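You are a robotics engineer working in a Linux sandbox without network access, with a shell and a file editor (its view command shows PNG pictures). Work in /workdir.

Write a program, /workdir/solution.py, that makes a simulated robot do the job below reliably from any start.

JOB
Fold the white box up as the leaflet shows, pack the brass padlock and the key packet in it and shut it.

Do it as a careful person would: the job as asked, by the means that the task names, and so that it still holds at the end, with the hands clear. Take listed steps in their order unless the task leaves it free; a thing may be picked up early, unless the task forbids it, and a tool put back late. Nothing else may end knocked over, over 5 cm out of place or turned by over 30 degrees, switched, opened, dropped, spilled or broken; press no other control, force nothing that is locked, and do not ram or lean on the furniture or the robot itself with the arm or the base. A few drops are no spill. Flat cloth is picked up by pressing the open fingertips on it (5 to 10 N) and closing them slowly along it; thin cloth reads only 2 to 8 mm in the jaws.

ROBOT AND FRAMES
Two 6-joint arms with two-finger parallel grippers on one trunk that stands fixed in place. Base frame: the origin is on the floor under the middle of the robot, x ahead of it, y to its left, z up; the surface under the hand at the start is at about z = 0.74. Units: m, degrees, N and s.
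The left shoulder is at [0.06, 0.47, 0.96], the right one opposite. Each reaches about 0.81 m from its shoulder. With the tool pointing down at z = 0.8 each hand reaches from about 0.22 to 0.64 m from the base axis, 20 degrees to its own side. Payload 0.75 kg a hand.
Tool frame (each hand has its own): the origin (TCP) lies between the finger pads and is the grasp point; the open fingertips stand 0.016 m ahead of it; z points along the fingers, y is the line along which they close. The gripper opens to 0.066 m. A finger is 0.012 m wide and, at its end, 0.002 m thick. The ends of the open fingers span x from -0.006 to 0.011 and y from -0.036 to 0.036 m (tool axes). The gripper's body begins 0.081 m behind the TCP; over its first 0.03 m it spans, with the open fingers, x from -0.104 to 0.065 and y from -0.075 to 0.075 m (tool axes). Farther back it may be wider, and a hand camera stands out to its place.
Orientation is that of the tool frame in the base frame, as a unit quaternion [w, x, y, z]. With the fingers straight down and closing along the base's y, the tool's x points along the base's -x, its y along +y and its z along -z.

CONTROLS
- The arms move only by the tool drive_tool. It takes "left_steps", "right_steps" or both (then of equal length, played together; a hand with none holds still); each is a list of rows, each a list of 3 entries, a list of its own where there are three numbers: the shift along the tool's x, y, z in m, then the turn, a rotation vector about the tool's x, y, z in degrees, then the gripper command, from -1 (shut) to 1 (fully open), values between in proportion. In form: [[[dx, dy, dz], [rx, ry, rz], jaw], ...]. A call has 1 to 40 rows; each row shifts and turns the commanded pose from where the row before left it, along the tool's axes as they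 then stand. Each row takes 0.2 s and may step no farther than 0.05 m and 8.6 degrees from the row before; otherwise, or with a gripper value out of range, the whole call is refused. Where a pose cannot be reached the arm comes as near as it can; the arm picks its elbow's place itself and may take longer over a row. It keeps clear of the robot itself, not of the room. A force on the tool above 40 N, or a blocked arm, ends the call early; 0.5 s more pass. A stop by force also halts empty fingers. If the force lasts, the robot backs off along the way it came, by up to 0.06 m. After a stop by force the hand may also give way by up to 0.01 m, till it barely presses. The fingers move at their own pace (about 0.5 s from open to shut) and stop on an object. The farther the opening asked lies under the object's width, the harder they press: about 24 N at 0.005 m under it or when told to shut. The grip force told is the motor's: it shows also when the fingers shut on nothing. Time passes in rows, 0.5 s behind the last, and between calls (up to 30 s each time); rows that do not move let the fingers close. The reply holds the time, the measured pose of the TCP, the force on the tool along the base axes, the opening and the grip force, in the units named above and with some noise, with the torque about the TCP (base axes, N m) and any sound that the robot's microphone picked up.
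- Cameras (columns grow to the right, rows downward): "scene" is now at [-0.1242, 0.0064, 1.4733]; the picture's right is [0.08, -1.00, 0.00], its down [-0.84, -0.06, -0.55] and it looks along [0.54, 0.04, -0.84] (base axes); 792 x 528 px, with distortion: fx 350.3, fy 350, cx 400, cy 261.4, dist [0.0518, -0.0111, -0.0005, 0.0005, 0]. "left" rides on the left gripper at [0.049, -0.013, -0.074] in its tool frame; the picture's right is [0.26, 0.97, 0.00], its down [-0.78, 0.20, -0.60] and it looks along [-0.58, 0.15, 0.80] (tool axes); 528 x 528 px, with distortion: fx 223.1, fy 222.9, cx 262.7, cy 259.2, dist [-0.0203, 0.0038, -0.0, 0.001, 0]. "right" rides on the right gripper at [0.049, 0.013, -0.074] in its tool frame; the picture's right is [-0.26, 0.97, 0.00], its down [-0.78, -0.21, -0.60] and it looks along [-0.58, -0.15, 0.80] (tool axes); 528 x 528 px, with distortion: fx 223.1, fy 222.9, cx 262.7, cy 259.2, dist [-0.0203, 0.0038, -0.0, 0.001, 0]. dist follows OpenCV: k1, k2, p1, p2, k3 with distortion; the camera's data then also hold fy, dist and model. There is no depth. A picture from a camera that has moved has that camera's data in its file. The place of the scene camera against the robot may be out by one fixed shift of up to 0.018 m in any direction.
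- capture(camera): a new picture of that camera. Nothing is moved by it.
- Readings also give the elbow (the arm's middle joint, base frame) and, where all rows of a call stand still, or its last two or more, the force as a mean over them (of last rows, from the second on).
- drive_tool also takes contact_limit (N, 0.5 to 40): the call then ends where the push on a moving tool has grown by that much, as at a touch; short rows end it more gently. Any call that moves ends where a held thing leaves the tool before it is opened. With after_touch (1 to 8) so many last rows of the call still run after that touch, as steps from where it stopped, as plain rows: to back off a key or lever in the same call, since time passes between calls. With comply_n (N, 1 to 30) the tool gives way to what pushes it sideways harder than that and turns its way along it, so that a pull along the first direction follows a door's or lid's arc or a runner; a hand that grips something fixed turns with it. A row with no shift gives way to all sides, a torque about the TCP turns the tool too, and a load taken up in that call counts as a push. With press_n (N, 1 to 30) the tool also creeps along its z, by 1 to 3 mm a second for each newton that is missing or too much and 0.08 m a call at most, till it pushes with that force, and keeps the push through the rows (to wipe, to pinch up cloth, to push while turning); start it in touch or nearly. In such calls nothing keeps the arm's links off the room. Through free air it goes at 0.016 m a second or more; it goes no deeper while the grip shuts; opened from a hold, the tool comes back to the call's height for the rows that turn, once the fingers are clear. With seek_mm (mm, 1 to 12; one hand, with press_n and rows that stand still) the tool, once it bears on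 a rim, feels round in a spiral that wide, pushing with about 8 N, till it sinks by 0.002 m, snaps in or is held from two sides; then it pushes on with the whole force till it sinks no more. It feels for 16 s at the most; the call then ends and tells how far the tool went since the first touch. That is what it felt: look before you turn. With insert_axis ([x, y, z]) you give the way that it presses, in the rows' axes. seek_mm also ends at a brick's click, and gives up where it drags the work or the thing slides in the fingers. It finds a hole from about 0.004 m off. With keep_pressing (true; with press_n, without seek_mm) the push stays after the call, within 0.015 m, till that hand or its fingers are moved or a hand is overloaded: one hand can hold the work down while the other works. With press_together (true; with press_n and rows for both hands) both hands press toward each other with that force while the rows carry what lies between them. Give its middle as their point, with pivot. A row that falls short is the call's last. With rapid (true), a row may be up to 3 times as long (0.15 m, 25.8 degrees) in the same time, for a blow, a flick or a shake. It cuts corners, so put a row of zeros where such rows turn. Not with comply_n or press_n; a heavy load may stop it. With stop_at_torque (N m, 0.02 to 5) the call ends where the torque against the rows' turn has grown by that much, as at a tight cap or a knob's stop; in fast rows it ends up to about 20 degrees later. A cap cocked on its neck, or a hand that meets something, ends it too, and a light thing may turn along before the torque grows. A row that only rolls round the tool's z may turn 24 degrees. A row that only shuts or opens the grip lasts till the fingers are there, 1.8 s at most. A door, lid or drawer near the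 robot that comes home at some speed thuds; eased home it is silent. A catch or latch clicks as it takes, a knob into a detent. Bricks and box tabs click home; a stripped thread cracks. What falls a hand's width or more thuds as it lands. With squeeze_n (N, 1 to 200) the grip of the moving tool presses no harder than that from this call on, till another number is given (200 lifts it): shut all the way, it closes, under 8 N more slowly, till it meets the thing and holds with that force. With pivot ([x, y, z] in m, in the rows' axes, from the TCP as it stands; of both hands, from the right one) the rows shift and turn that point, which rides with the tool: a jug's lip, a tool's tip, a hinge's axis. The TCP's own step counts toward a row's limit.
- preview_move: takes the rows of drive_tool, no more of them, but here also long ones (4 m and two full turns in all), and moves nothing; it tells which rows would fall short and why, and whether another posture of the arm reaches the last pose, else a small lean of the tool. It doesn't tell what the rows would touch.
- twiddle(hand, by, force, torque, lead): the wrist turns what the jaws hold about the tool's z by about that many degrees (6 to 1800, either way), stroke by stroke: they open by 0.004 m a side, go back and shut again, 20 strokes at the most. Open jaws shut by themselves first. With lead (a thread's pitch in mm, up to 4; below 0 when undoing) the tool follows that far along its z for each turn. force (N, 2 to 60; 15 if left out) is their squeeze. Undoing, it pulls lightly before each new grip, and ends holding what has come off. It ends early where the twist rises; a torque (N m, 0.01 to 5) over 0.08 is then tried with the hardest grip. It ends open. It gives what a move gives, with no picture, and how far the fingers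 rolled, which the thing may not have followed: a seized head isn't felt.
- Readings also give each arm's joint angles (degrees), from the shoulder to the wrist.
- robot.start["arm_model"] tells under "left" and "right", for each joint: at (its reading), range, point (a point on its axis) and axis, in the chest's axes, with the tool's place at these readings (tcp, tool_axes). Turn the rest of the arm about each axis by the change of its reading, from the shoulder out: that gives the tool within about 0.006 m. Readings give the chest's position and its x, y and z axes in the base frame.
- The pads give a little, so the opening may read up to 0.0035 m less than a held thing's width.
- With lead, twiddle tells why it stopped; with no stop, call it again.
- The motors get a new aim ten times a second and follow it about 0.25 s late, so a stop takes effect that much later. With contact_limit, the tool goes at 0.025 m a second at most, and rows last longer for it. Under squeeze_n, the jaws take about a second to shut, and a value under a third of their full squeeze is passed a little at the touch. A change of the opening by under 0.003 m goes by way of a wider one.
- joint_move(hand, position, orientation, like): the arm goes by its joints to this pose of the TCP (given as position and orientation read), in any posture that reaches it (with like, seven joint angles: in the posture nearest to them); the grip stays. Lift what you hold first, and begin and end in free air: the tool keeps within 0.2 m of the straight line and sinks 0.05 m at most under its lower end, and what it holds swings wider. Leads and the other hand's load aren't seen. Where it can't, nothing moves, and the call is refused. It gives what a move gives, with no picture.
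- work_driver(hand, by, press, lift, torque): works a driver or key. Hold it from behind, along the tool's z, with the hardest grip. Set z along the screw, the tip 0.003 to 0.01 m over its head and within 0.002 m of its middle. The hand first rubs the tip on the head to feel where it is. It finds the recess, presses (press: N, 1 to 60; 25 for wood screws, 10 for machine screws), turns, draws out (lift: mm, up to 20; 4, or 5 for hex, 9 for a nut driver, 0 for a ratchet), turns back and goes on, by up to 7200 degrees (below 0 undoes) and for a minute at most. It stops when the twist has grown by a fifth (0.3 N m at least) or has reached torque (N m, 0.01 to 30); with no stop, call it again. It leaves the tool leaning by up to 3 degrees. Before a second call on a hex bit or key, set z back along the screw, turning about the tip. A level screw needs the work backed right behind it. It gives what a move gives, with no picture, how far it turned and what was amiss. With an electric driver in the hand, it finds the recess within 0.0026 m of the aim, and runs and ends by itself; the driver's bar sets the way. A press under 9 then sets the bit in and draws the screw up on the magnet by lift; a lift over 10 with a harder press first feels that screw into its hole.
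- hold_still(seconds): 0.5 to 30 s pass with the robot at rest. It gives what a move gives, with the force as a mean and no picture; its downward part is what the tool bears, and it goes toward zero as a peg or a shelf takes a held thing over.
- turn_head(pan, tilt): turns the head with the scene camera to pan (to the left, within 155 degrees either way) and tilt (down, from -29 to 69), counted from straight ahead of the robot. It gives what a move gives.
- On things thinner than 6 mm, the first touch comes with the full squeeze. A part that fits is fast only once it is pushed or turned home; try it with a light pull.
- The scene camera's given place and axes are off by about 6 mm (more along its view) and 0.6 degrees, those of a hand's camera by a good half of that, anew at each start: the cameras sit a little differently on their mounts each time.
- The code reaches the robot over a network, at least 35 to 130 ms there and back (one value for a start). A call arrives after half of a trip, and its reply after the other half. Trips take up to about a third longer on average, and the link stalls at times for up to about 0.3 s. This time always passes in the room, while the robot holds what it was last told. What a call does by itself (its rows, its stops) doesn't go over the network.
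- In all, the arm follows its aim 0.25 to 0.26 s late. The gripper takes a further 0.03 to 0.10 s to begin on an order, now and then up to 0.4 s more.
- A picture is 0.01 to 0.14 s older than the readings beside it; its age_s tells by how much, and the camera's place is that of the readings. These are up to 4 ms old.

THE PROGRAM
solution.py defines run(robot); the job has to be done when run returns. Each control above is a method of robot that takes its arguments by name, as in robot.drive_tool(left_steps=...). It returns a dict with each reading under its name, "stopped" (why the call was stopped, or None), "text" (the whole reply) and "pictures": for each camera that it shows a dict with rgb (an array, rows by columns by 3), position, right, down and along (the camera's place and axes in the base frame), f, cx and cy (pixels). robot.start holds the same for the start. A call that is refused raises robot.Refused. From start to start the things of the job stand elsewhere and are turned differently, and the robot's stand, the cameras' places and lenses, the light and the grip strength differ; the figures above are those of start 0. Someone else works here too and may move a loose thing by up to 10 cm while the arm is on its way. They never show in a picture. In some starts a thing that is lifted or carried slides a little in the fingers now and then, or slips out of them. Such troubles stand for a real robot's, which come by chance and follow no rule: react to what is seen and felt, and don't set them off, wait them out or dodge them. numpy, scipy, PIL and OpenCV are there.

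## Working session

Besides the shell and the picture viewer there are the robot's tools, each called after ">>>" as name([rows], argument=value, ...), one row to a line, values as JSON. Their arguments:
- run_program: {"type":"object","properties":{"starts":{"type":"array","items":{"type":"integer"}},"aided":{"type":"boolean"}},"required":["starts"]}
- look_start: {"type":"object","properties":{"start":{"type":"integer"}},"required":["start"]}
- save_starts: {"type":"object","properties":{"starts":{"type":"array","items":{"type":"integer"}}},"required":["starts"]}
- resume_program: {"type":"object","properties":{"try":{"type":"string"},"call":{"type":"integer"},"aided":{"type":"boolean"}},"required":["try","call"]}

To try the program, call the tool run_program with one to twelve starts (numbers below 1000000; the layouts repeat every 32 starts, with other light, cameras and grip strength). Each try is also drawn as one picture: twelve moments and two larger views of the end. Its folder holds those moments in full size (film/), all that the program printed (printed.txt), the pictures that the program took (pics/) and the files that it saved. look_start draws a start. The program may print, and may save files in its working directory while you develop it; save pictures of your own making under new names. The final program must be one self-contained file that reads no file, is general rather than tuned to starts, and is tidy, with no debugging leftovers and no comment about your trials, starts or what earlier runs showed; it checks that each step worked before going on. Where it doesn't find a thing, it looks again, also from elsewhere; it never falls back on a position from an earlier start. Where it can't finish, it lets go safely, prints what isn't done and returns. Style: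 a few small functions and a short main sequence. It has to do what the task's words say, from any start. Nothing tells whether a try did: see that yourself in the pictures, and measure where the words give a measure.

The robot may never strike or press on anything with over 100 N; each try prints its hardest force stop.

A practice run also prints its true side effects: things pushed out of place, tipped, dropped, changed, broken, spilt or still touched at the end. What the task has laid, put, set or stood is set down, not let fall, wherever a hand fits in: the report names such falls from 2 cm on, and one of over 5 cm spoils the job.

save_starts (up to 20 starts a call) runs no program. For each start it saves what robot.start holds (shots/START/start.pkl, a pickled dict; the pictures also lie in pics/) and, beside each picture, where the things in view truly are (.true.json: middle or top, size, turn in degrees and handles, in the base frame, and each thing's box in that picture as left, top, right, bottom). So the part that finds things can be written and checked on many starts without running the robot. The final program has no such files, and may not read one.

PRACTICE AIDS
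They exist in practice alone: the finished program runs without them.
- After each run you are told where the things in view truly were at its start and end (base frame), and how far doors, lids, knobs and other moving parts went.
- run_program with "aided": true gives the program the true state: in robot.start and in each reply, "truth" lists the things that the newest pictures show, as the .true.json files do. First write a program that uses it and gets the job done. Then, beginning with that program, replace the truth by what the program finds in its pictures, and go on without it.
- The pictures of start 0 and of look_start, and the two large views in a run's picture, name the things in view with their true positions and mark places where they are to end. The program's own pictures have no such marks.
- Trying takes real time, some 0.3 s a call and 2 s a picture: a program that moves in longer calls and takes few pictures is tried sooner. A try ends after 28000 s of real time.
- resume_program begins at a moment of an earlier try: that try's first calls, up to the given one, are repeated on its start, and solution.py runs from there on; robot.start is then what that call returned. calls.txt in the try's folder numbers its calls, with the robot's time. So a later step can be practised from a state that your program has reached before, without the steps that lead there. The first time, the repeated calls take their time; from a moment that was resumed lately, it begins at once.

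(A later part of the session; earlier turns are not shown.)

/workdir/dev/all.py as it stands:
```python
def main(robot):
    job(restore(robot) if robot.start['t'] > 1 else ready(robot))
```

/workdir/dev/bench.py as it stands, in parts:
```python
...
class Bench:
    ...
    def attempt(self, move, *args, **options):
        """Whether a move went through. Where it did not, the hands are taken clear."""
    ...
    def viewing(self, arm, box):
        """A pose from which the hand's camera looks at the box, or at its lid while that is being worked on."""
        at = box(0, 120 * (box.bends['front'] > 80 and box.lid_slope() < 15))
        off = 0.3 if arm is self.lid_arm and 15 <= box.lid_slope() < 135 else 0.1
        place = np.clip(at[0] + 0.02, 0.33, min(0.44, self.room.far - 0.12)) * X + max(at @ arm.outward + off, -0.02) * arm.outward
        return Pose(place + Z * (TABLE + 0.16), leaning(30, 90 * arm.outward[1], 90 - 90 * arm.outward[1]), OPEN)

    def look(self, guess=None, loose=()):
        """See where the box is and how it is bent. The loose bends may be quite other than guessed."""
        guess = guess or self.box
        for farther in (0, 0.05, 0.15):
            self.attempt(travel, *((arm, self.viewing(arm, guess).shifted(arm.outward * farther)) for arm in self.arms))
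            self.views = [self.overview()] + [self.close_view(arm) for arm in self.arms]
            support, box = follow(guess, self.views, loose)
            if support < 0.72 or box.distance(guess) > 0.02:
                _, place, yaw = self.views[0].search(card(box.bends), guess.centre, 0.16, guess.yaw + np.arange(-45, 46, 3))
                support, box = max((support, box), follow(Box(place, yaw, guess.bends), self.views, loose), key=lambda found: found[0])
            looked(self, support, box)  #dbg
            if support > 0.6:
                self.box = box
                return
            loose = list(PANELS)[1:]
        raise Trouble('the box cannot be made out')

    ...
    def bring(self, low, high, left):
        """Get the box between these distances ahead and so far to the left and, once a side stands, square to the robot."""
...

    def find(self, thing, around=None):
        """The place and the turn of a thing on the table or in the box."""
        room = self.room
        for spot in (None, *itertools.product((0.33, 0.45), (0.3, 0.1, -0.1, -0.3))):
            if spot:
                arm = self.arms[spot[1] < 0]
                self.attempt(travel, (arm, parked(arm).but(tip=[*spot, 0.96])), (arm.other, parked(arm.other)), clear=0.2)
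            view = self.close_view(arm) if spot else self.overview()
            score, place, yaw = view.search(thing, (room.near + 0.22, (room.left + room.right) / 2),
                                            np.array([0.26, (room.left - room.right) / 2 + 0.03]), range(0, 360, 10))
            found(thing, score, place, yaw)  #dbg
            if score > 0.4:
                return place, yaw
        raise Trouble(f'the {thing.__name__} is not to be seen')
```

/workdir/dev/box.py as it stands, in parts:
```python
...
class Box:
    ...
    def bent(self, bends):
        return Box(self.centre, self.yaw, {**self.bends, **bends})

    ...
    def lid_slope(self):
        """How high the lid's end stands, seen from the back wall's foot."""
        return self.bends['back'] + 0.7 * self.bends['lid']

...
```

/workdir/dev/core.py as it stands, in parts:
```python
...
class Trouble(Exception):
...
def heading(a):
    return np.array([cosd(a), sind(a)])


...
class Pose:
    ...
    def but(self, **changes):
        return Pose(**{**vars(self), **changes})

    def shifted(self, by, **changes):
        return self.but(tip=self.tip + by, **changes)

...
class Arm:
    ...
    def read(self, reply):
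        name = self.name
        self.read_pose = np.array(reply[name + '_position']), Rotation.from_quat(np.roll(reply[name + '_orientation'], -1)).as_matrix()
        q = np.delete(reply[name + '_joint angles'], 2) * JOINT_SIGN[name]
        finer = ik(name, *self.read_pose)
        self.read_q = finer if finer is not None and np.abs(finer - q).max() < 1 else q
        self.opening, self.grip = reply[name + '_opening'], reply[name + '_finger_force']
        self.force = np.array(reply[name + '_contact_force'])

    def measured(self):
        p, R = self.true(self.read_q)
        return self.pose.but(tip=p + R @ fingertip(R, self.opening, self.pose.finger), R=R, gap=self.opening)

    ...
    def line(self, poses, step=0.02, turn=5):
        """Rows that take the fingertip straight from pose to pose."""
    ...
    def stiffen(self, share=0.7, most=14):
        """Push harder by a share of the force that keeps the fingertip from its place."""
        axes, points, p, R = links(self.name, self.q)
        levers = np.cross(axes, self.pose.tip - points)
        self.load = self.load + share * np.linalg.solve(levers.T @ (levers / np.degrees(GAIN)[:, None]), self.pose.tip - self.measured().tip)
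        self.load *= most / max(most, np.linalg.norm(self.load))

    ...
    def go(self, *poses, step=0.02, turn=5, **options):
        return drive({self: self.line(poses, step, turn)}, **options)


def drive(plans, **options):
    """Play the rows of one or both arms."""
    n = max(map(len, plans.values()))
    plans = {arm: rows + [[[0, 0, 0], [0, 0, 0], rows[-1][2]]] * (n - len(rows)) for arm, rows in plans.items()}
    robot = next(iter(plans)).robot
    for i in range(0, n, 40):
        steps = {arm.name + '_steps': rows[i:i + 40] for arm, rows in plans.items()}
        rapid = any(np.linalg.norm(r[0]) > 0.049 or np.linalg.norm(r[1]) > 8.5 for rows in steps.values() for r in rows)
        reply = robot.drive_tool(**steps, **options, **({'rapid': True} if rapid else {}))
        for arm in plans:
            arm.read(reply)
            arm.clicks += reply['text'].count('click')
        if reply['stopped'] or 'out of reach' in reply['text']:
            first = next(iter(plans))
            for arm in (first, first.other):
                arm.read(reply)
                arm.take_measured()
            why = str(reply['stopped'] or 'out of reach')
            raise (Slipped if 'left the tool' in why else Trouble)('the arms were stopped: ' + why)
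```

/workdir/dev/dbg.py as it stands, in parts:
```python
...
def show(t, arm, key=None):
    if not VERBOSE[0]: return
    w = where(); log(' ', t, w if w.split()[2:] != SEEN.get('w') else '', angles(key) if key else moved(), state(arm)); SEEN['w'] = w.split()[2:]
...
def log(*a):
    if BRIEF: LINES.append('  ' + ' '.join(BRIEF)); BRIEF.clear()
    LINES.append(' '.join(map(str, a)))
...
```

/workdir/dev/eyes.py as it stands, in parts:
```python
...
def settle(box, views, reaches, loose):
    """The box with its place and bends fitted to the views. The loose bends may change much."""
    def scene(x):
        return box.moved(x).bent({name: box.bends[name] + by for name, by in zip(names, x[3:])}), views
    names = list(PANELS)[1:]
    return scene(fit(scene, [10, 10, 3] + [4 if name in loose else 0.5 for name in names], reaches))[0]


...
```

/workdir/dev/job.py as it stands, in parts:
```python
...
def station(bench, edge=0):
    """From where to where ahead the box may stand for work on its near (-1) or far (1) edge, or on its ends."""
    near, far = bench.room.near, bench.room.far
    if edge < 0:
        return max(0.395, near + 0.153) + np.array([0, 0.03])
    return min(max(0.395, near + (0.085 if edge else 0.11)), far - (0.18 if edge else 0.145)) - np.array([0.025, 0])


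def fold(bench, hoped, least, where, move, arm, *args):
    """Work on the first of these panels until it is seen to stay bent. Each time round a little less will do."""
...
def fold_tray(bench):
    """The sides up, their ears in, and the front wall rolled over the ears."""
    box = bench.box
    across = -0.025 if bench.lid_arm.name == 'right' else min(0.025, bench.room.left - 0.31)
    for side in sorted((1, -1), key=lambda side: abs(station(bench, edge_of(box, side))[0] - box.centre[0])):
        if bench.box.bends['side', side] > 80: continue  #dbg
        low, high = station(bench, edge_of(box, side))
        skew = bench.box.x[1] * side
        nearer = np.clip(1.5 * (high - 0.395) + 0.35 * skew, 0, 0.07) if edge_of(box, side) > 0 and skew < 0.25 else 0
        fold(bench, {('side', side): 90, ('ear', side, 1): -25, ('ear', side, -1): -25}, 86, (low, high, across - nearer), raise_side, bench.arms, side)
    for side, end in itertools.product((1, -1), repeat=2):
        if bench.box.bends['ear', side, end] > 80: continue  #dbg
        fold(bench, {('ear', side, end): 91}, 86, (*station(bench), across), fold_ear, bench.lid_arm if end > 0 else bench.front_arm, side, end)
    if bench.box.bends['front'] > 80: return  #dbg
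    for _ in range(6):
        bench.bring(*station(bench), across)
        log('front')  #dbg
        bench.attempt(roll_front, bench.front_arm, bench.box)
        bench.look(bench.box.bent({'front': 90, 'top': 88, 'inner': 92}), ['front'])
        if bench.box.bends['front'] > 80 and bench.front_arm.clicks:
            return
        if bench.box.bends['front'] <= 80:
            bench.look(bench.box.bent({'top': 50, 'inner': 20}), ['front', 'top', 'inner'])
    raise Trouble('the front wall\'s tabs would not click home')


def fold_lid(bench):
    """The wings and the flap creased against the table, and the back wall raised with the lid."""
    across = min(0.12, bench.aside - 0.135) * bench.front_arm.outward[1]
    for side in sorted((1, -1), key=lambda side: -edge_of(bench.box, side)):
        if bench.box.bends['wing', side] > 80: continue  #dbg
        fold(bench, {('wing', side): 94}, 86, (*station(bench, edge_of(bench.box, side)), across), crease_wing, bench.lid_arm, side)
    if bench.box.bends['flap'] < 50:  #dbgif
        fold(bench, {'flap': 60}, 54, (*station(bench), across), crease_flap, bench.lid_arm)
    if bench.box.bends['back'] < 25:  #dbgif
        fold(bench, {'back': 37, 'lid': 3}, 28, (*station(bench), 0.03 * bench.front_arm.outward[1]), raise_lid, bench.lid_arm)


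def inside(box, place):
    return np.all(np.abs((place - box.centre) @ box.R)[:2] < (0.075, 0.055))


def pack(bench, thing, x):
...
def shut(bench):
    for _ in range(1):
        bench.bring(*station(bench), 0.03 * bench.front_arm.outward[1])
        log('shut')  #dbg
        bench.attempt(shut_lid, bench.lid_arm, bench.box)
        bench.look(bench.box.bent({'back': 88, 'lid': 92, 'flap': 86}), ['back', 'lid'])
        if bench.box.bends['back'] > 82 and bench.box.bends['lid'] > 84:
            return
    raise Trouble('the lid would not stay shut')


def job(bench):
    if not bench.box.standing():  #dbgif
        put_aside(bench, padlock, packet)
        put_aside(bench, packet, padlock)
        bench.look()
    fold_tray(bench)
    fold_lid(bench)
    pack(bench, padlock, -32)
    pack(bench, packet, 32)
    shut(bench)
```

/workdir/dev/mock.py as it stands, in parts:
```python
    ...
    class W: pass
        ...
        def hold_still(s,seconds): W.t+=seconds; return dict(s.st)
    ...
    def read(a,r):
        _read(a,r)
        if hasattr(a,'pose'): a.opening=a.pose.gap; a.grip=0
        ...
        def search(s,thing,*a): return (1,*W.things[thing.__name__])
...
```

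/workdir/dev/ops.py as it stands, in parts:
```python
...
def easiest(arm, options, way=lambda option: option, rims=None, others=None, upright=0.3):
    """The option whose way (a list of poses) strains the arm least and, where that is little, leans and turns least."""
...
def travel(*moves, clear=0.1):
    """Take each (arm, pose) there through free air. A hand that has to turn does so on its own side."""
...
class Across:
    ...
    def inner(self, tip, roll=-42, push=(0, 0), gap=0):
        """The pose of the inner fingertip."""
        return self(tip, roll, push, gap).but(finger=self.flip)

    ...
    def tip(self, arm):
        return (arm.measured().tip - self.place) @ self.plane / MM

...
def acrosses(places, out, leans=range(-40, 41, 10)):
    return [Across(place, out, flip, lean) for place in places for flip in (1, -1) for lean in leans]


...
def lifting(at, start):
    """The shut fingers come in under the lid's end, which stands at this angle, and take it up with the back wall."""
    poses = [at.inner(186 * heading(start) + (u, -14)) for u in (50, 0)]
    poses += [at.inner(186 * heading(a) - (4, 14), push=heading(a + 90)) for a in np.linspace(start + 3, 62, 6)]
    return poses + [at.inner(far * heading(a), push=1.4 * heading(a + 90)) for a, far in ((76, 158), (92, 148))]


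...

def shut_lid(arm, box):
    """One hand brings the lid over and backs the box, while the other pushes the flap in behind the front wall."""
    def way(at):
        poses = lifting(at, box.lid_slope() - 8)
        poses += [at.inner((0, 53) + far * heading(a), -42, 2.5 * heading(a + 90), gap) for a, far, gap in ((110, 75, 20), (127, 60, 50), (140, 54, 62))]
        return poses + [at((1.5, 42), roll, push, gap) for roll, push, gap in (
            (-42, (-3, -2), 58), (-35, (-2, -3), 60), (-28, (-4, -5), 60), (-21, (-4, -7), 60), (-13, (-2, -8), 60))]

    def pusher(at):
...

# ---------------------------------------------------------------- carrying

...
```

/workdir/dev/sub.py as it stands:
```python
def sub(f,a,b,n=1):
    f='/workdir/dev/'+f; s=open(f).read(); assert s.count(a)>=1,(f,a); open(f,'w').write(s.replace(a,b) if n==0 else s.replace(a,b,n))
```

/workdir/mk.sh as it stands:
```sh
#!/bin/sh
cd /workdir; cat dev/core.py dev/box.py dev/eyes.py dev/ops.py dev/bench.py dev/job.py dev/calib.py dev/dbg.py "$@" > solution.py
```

View /workdir/runs/077_start11/film.png

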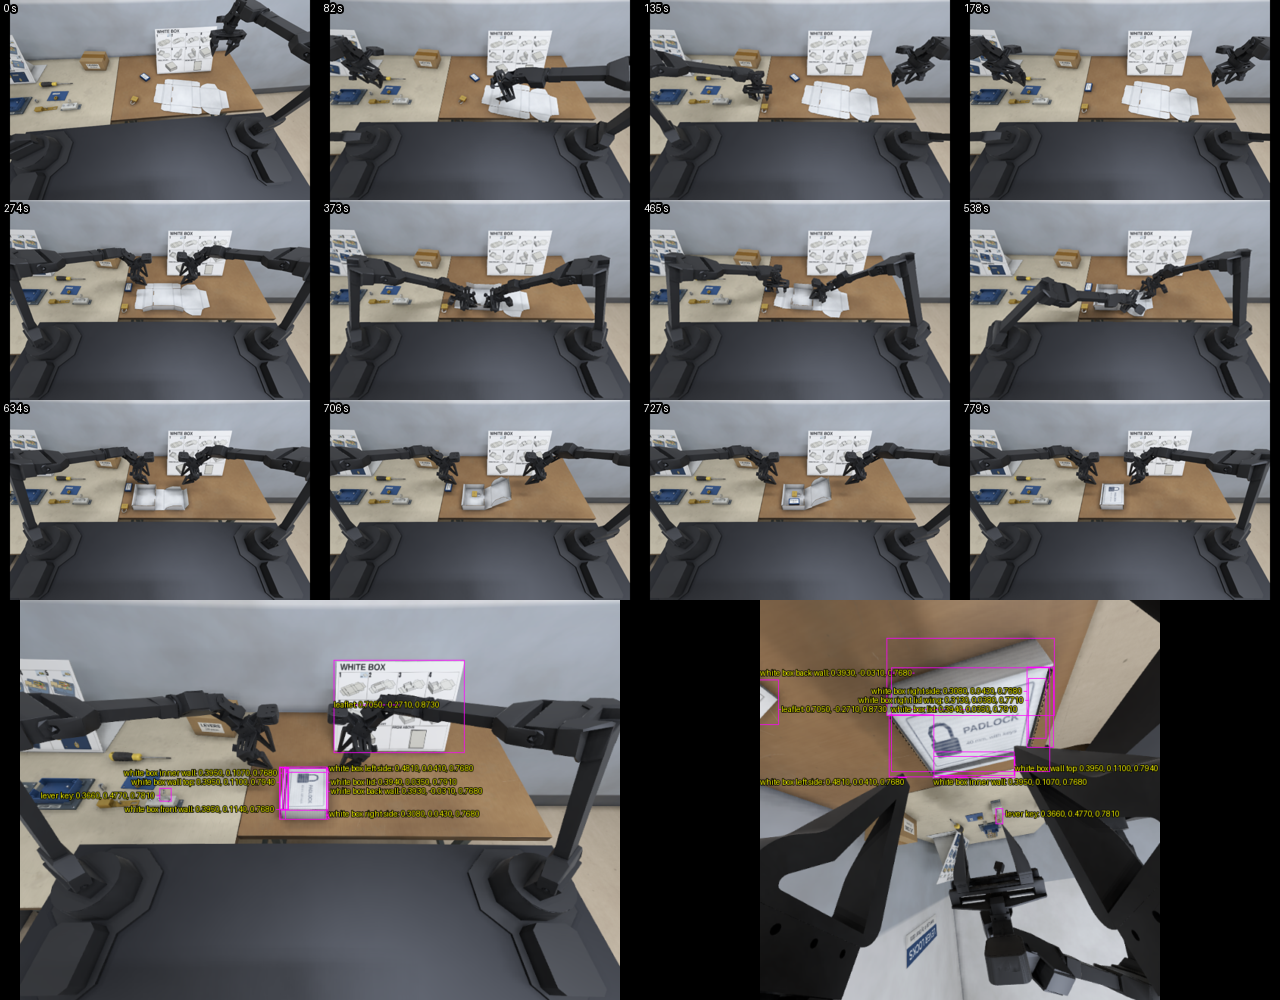

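```bash
cd /workdir && python3 - <<'E'
import sys,re; sys.path.insert(0,'/workdir/dev')
from sub import sub
s=open('dev/ops.py').read()
a=s.index('def shut_lid(arm, box):'); b=s.index('# ---------------------------------------------------------------- carrying')
new='''def closing(at, box):
    """One finger brings the lid over; the other then backs the back wall while the hand rolls the lid down."""
    def on_lid(back, lid, far, gap):
        return at.inner(52.8 * heading(back) + far * heading(back + lid), -42, 190 / far * heading(back + lid + 90), gap)
    back, lid = box.bends['back'], box.bends['lid']
    if box.lid_slope() < 60:
        poses, back, lid = lifting(at, box.lid_slope() - 8), 90, 2
    else:
        poses = [on_lid(back, lid - off, 90, 0).but(push=(0, 0, 0)) for off in (25, 0)]
    poses += [on_lid(np.interp(t, (0, 0.65), (back, 90)), lid + (56 - lid) * t, far, gap)
              for t, far, gap in ((0.33, 75, 20), (0.65, 60, 55), (0.85, 55, 66), (1, 54, 66))]
    return poses + [at((1.5, 37), roll, push, 64) for roll, push in ((-41, (-2, -2)), (-35, (-4, -8)), (-28, (-4, -11)), (-23, (-2, -5)))]


def pushing(at):
    """The shut fingers hold the front wall down, and then come in over it against the flap."""
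    return [at.inner((-5, 66), -52), at.inner((-5, 54), -52), at.inner((-5, 54), -52, (0, -16)), at.inner((45, 66), -52)] + [
        at.inner((u, 61), -26, (-push, 0)) for u, push in ((45, 0), (12, 3), (0, 4), (-11, 4))]


def shut_lid(arm, box):
    """One hand brings the lid over and backs the box, while the other pushes the flap in behind the front wall."""
    front = arm.other
    *over, backed, lower, tucked, down = easiest(arm, (closing(at, box) for at in acrosses([box(0, 71.6, 1.5)], box.y, (-20, -10, 0, 10))))
    above, touch, hold, clear, *push = easiest(front, map(pushing, acrosses([box(0, -71.6, 1.5)], -box.y, (-20, -10, 0, 10, 20))), others=[backed, down])
    travel((arm, over[0]), (front, above))
    front.go(touch, hold, step=0.006)
    arm.go(*over[1:], step=0.015, turn=3)
    show('over', arm)  #dbg
    arm.go(backed, turn=3)
    show('backed', arm)  #dbg
    front.go(touch, above, clear, *push[:2], step=0.01)
    drive({arm: arm.line([backed.but(push=backed.push - 2 * box.y)]), front: front.line(push[2:], 0.005)})
    show('pushed', front)  #dbg
    arm.go(lower, tucked, tucked, turn=2)
    for _ in range(3):
        show('tucked', arm)  #dbg
        if arm.measured().tip[2] - tucked.tip[2] > 0.002:
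            arm.stiffen(most=8)
            arm.go(tucked, tucked)
    front.go(push[1].but(push=(0, 0, 0)), clear, step=0.008)
    show('away', arm)  #dbg
    arm.load = np.zeros(3)
    arm.go(down, turn=2)
    show('down', arm)  #dbg
    press_lid(front, box, 0)
    arm.go(*(down.shifted(Z * up + box.y * out, push=(0, 0, 0)) for up, out in ((0.01, 0.008), (0.07, 0.02))))


def press_lid(arm, box, deeper):
    """The shut fingertips press the lid's end down level with the front wall, or so many mm deeper, and let the creases settle."""
    pose = easiest(arm, (at.inner((-24, 53 - deeper), -22) for at in acrosses([box(0, -71.6, 1.5)], -box.y, (-10, 0, 10))), lambda pose: [pose])
    travel((arm, pose.shifted(Z * 0.035)))
    arm.go(pose, *[pose.but(push=-3 * Z)] * 2, step=0.006)
    arm.robot.hold_still(seconds=5)
    show('pressed', arm)  #dbg
    arm.go(pose.shifted(Z * 0.005), pose.shifted(Z * 0.06), step=0.008)


'''
open('dev/ops.py','w').write(s[:a]+new+s[b:])
sub('core.py',"""        self.force = np.array(reply[name + '_contact_force'])
""","""        self.force = np.array(reply[name + '_contact_force'])
        self.clicks += reply.get('text', '').count('click')
""")
sub('core.py',"""            arm.clicks += reply['text'].count('click')
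""","")
s=open('dev/job.py').read()
a=s.index('def inside(box, place):'); b=s.index('def job(bench):')
new='''def pack(bench):
    """Lay in whichever thing is not yet seen in the box."""
    for _ in range(8):
        missing = [(thing, x) for thing, x in ((padlock, -32), (packet, 32)) if not bench.holds(thing)]
        if not missing:
            return
        thing, x = missing[0]
        bench.attempt(fetch, bench, bench.front_arm, thing, *bench.find(thing), bench.box(x, 0, 3), bench.box.yaw + np.array([0, 180]), 0.072)
        bench.look()
    raise Trouble(f'the {thing.__name__} could not be packed')


def shut(bench):
    """Shut the lid, and see that it stays down when both hands have let go."""
    for tries in range(5):
        log('shut')  #dbg
        if bench.box.bends['back'] + bench.box.bends['lid'] > 160:
            bench.attempt(press_lid, bench.front_arm, bench.box, 3 * tries)
        else:
            bench.bring(*station(bench), 0.03 * bench.front_arm.outward[1])
            bench.attempt(shut_lid, bench.lid_arm, bench.box)
        bench.look(bench.box.bent({'back': 88, 'lid': 92, 'flap': 86}), ['back', 'lid'], 0.25)
        if bench.box.bends['back'] > 82 and bench.box.bends['back'] + bench.box.bends['lid'] > 176:
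            return
    raise Trouble('the lid would not stay shut')


'''
open('dev/job.py','w').write(s[:a]+new+s[b:])
sub('job.py',"""    pack(bench, padlock, -32)
    pack(bench, packet, 32)
""","""    if bench.box.bends['lid'] < 30:  #dbgif
        pack(bench)
""")
sub('job.py',"""        if bench.box.bends['front'] > 80 and bench.front_arm.clicks:
            return
        if bench.box.bends['front'] <= 80:
            bench.look(""","""        if bench.box.bends['front'] > 80 and any(arm.clicks for arm in bench.arms):
            return
        if bench.box.bends['front'] <= 80:
            bench.front_arm.clicks = bench.lid_arm.clicks = 0
            bench.look(""")
sub('job.py',"fold(bench, {('wing', side): 94}, 86,","fold(bench, {('wing', side): 94}, 90,")
sub('bench.py',"""    def look(self, guess=None, loose=()):""","""    def look(self, guess=None, loose=(), wide=0):""")
sub('bench.py',"for farther in (0, 0.05, 0.15):","for farther in (wide, 0.05, 0.15):")
sub('bench.py','''    def find(self, thing, around=None):
        """The place and the turn of a thing on the table or in the box."""''','''    def holds(self, thing):
        """Whether the last look showed this thing in the box, where the walls may hide part of it."""
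        scores = [view.search(thing, self.box.centre, 0.055, self.box.yaw + np.arange(0, 360, 15))[0] for view in self.views]
        log('  holds', thing.__name__, np.round(scores, 2).tolist())  #dbg
        return max(scores) > 0.28

    def find(self, thing):
        """The place and the turn of a thing on the table."""''')
E
cat dev/mock.py
```

```text
import sys, pickle, json, os, copy, time
import numpy as np
from scipy.spatial.transform import Rotation as Rot
from scipy.spatial.distance import cdist
from multiprocessing import Pool
q2R=lambda q:Rot.from_quat(np.roll(q,-1)).as_matrix()
ROOMS=pickle.load(open('/workdir/tmp/rooms.pkl','rb'))
def one(S):
    G={}; exec(open('/workdir/solution.py').read(),G); Box,Pose,Z=G['Box'],G['Pose'],G['Z']
    class W: pass
    W.box=Box(*ROOMS[S]['box']); T=ROOMS[S]['T']; W.op='start'; W.worst={}; W.t=0
    W.things={'padlock':[np.r_[(T['brass padlock']['centre']+G['rot'](Z,T['brass padlock']['yaw'])@[0,-.016,0])[:2],.74],T['brass padlock']['yaw']],'packet':[np.r_[T['key packet']['centre'][:2],.74],T['key packet']['yaw']+90]}
    room=G['Room'].__new__(G['Room']); vars(room).update(ROOMS[S]['room']); room.right=room.left-0.95
    room.leaflet=np.array([[room.far+.35*h,y,.74+h] for h in np.arange(0,.27,.02) for y in np.arange(room.left-.56,room.left-.2,.015)])
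    def note(k,v,lim):
        if v<lim and v<W.worst.get((W.op,k),9e9): W.worst[W.op,k]=v
    class Robot:
        class Refused(Exception): pass
        def __init__(s):
            s.start=pickle.load(open(f'/workdir/shots/{S}/start.pkl','rb'))
            s.st={k:v for k,v in s.start.items() if k!='pictures'}; s.st['text']=''; s.st['stopped']=None
            s.P={n:(np.array(s.st[n+'_position']),q2R(s.st[n+'_orientation'])) for n in('left','right')}
        def drive_tool(s,**kw):
            N=max(len(kw.get(n+'_steps',[])) for n in s.P); W.t+=N*.2+.6; rims=W.box.rims()
            for i in range(N):
                B={}
                for n in s.P:
                    p,R=s.P[n]
                    if n+'_steps' in kw:
                        d,w,j=kw[n+'_steps'][i]
                        assert np.linalg.norm(d)<=0.05*(3 if kw.get('rapid') else 1) and np.linalg.norm(w)<=8.6*(3 if kw.get('rapid') else 1) and abs(j)<=1,(d,w,j,W.op)
                        p=p+R@d; R=R@Rot.from_rotvec(w,degrees=True).as_matrix(); s.P[n]=p,R; s.st[n+'_opening']=(j+1)*0.033
                    if n+'_steps' in kw: W.last[n]=W.meant.get(id(kw[n+'_steps'][i]),(None,W.last.get(n)))[1]
                    pm,Rm=W.last.get(n) or (p,R)
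                    b=B[n]=np.c_[pm+G['BALLS'][:,:3]@Rm.T,G['BALLS'][:,3]]
                    if n+'_steps' in kw:
                        q=G['ik'](n,p,R); k=n[0]
                        if q is None: note(k+' REACH',-1,0); continue
                        s.st[n+'_joint angles']=np.insert(q*G['JOINT_SIGN'][n],2,0).tolist()
                        m=np.minimum(q-G['LOWEST'],G['HIGHEST']-q); note(k+' joint%d'%(m.argmin()+1),m.min(),-2 if m.argmin()==5 else 0); note(k+' reach',580-1000*np.linalg.norm(p-R[:,2]*.2-G['SHOULDER'][n]),5)
                        note(k+' plate',1000*(np.maximum(b[:,0]-.175,b[:,2]-.845)-b[:,3]).min(),6); note(k+' leaflet',1000*(cdist(b[:,:3],room.leaflet)-b[:,3:]).min(),6)
                        note(k+' table',1000*(b[:-1,2]-b[:-1,3]-.74).min(),0)
                        if W.op not in ('raise_lid','shut_lid'): note(k+' rims',1000*(cdist(b[:-1,:3],rims)-b[:-1,3:]).min(),3)
                note('hands',1000*(cdist(B['left'][:,:3],B['right'][:,:3])-B['left'][:,3:]-B['right'][:,3]).min(),5)
            for n,(p,R) in s.P.items(): s.st[n+'_position']=p.tolist(); s.st[n+'_orientation']=np.roll(Rot.from_matrix(R).as_quat(),1).tolist()
            return dict(s.st)
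        def joint_move(s,hand,position,orientation,like=None):
            s.P[hand]=W.last[hand]=np.array(position),q2R(orientation)
            return s.drive_tool(**{hand+'_steps':[[[0,0,0],[0,0,0],min(1,s.st[hand+'_opening']/0.033-1)]]})
        def hold_still(s,seconds): W.t+=seconds; return dict(s.st)
        def turn_head(s,**kw): return dict(s.st)
    A=G['Arm']; _read=A.read; _row=A.row; W.meant={}; W.last={}
    def row(a,q,pose):
        r=_row(a,q,pose); W.meant[id(r)]=r,G['fk'](a.name,q); return r
    A.row=row
    def read(a,r):
        _read(a,r)
        if hasattr(a,'pose'): a.opening=a.pose.gap; a.grip=0
    A.read=read; A.measured=lambda a:a.pose if hasattr(a,'q') and not a.adrift else a.pose.but(tip=a.read_pose[0]+a.read_pose[1]@G['fingertip'](a.read_pose[1],a.opening,a.pose.finger),R=a.read_pose[1])
    class V:
        def search(s,thing,*a): return (1,*W.things[thing.__name__])
    Bn=G['Bench']; Bn.overview=Bn.close_view=Bn.picture=lambda *a:V(); Bn.look_over=lambda b:None
    G['follow']=lambda *a:(1,W.box); G['looked']=G['found']=lambda *a:None; G['show']=lambda *a:None; G['moved']=lambda:''; G['where']=lambda:''; G['state']=lambda a:''
    V.search=lambda s,thing,*a:(1,*W.things[thing.__name__]) if thing.__name__ in W.things else (1,W.box.centre,W.box.yaw)
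    def wrap(name,after=None,label=None):
        f=G[name]
        def g(*a,**k):
            W.op=name+(label(*a) if label else ''); o=f(*a,**k)
            if after: after(*a)
            W.op='after '+W.op; return o
        g.__name__=name; G[name]=g
    def setb(b): W.box=W.box.bent(b)
    def slid(arms,box,goal): W.box=Box(goal.centre,goal.yaw,W.box.bends)
    def dragged(arm,box,goal): by=goal.centre-box.centre; by*=min(1.2,.12/np.linalg.norm(by))*.75; W.box=box.moved([*by[:2]*1000,0])
    def fetched(b,arm,thing,place,yaw,goal,yaws,high):
        W.things[thing.__name__]=[place+W.raked,yaw] if W.raked is not None else [np.r_[goal[:2],.74],yaws[0]]; W.raked=None
    W.raked=None
    def raked(arm,place): to=(G['SHOULDER'][arm.name]-place)*(1,1,0); W.raked=G['unit'](to)*(min(.13,np.linalg.norm(to)-.57)+.02)
    wrap('rake',raked)
    def rolled(a,b): setb(dict(front=90,top=88,inner=92)); a.clicks=2
    wrap('slide',slid); wrap('drag',dragged); wrap('fetch',fetched,lambda *a:a[2].__name__[2:4]+('P' if a[-1]>.05 else '')); wrap('roll_front',rolled)
    wrap('raise_side',lambda a,b,s:setb({('side',s):90,('ear',s,1):-18,('ear',s,-1):-18}),lambda a,b,s:'NF'[int(b.x[0]*s>0)]); wrap('fold_ear',lambda a,b,s,e:setb({('ear',s,e):90}),lambda a,b,s,e:'NF'[int(b.x[0]*s>0)]+'fb'[e>0])
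    wrap('crease_wing',lambda a,b,s:setb({('wing',s):92}),lambda a,b,s:'NF'[int(b.x[0]*s>0)]); wrap('crease_flap',lambda *k:setb(dict(flap=60))); wrap('raise_lid',lambda *k:setb(dict(back=37,lid=3))); wrap('shut_lid',lambda *k:setb(dict(back=88,lid=92)))
    G['TR']['t']=0
    b=Bn(Robot()); b.box=W.box; G['Room']=lambda *a:room; b.take_in(None); out='ok'
    try:
        for a in b.arms: a.leaflet=room.leaflet; a.home(G['parked'](a))
        W.op='survey'
        for a in b.arms: b.take_survey(a)
        G['job'](b)
    except G['Trouble'] as e: out='FAILED %s %s'%(W.op,e)
    tr=[l for l in G['LINES'] if 'TROUBLE' in l]
    return '%2d %s t%.0f %s %s'%(S,out,W.t,'; '.join('%s %s %.0f'%(*k,v) for k,v in W.worst.items()),tr[:2] if tr else '')
if __name__=='__main__':
    with Pool(2) as p:
        for o in p.imap(one,list(map(int,sys.argv[1:])) or range(32)): print(o,flush=True)
```

```bash
cd /workdir && python3 - <<'E'
import sys,re; sys.path.insert(0,'/workdir/dev')
from sub import sub
sub('bench.py',"""    def look(self, guess=None, loose=(), wide=0):""","""    def look(self, guess=None, loose=()):""")
sub('bench.py',"for farther in (wide, 0.05, 0.15):","for farther in (0, 0.05, 0.15):")
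sub('bench.py',"15 <= box.lid_slope() < 135 else","box.lid_slope() >= 15 else")
sub('job.py',"['back', 'lid'], 0.25)","['back', 'lid'])")
s=open('dev/job.py').read()
a=s.index("    if bench.box.bends['front'] > 80: return  #dbg"); b=s.index('def fold_lid(bench):')
new='''    if bench.box.bends['front'] < 80:  #dbgif
        fold_front(bench, across)


def fold_front(bench, across):
    """The front wall is done when its tabs have been heard to click and it is seen to stay up."""
    for _ in range(6):
        if bench.box.bends['front'] <= 80:
            bench.front_arm.clicks = 0
        bench.bring(*station(bench), across)
        log('front')  #dbg
        bench.attempt(roll_front, bench.front_arm, bench.box)
        bench.look(bench.box.bent({'front': 90, 'top': 88, 'inner': 92}), ['front'])
        if bench.box.bends['front'] <= 80:
            bench.look(bench.box.bent({'top': 50, 'inner': 40}), ['front', 'top', 'inner'])
        elif bench.front_arm.clicks:
            return
    raise Trouble('the front wall\\'s tabs would not click home')


'''
open('dev/job.py','w').write(s[:a]+new+s[b:])
sub('mock.py',"    G['TR']['t']=0\n","    G['TR']['t']=0; Bn.holds=lambda b,thing:np.linalg.norm((W.things[thing.__name__][0]-W.box.centre)[:2])<0.05\n")
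sub('mock.py',"('raise_lid','shut_lid')","('raise_lid','shut_lid','press_lid')")
E
./mk.sh dev/all.py; time OMP_NUM_THREADS=1 python3 dev/mock.py 2>&1 | cut -c1-220
```

```text
 0 ok t602  
 1 ok t598 fold_earNf l plate 4 
 2 ok t595  
 3 ok t638  
 4 ok t603  
 5 ok t609  
 6 ok t621 survey l joint5 -1; raise_sideF r reach -13; raise_sideF r joint2 -0; fold_earFb l reach -2; after fold_earFb l reach -2; crease_wingN l joint5 -9; after crease_wingN l joint5 -9 
 7 ok t588  
 8 ok t579  
 9 ok t615  
10 ok t639 fold_earFf r leaflet 2 
11 ok t617  
12 ok t593 raise_sideF r leaflet 2 
13 ok t603  
14 ok t608  
15 ok t602  
16 ok t585  
17 ok t622 rake l leaflet -16; rake l reach -3 
18 ok t608  
19 ok t602 fetchdl l joint5 -9 
20 ok t585  
21 ok t597  
22 ok t609  
23 ok t595  
24 ok t622  
25 ok t606  
26 ok t589  
27 ok t617  
28 ok t602 raise_sideN l reach -4 
29 ok t597  
30 ok t616  
31 ok t592  
real	4m26.210s
user	8m31.412s
sys	0m0.842s
```

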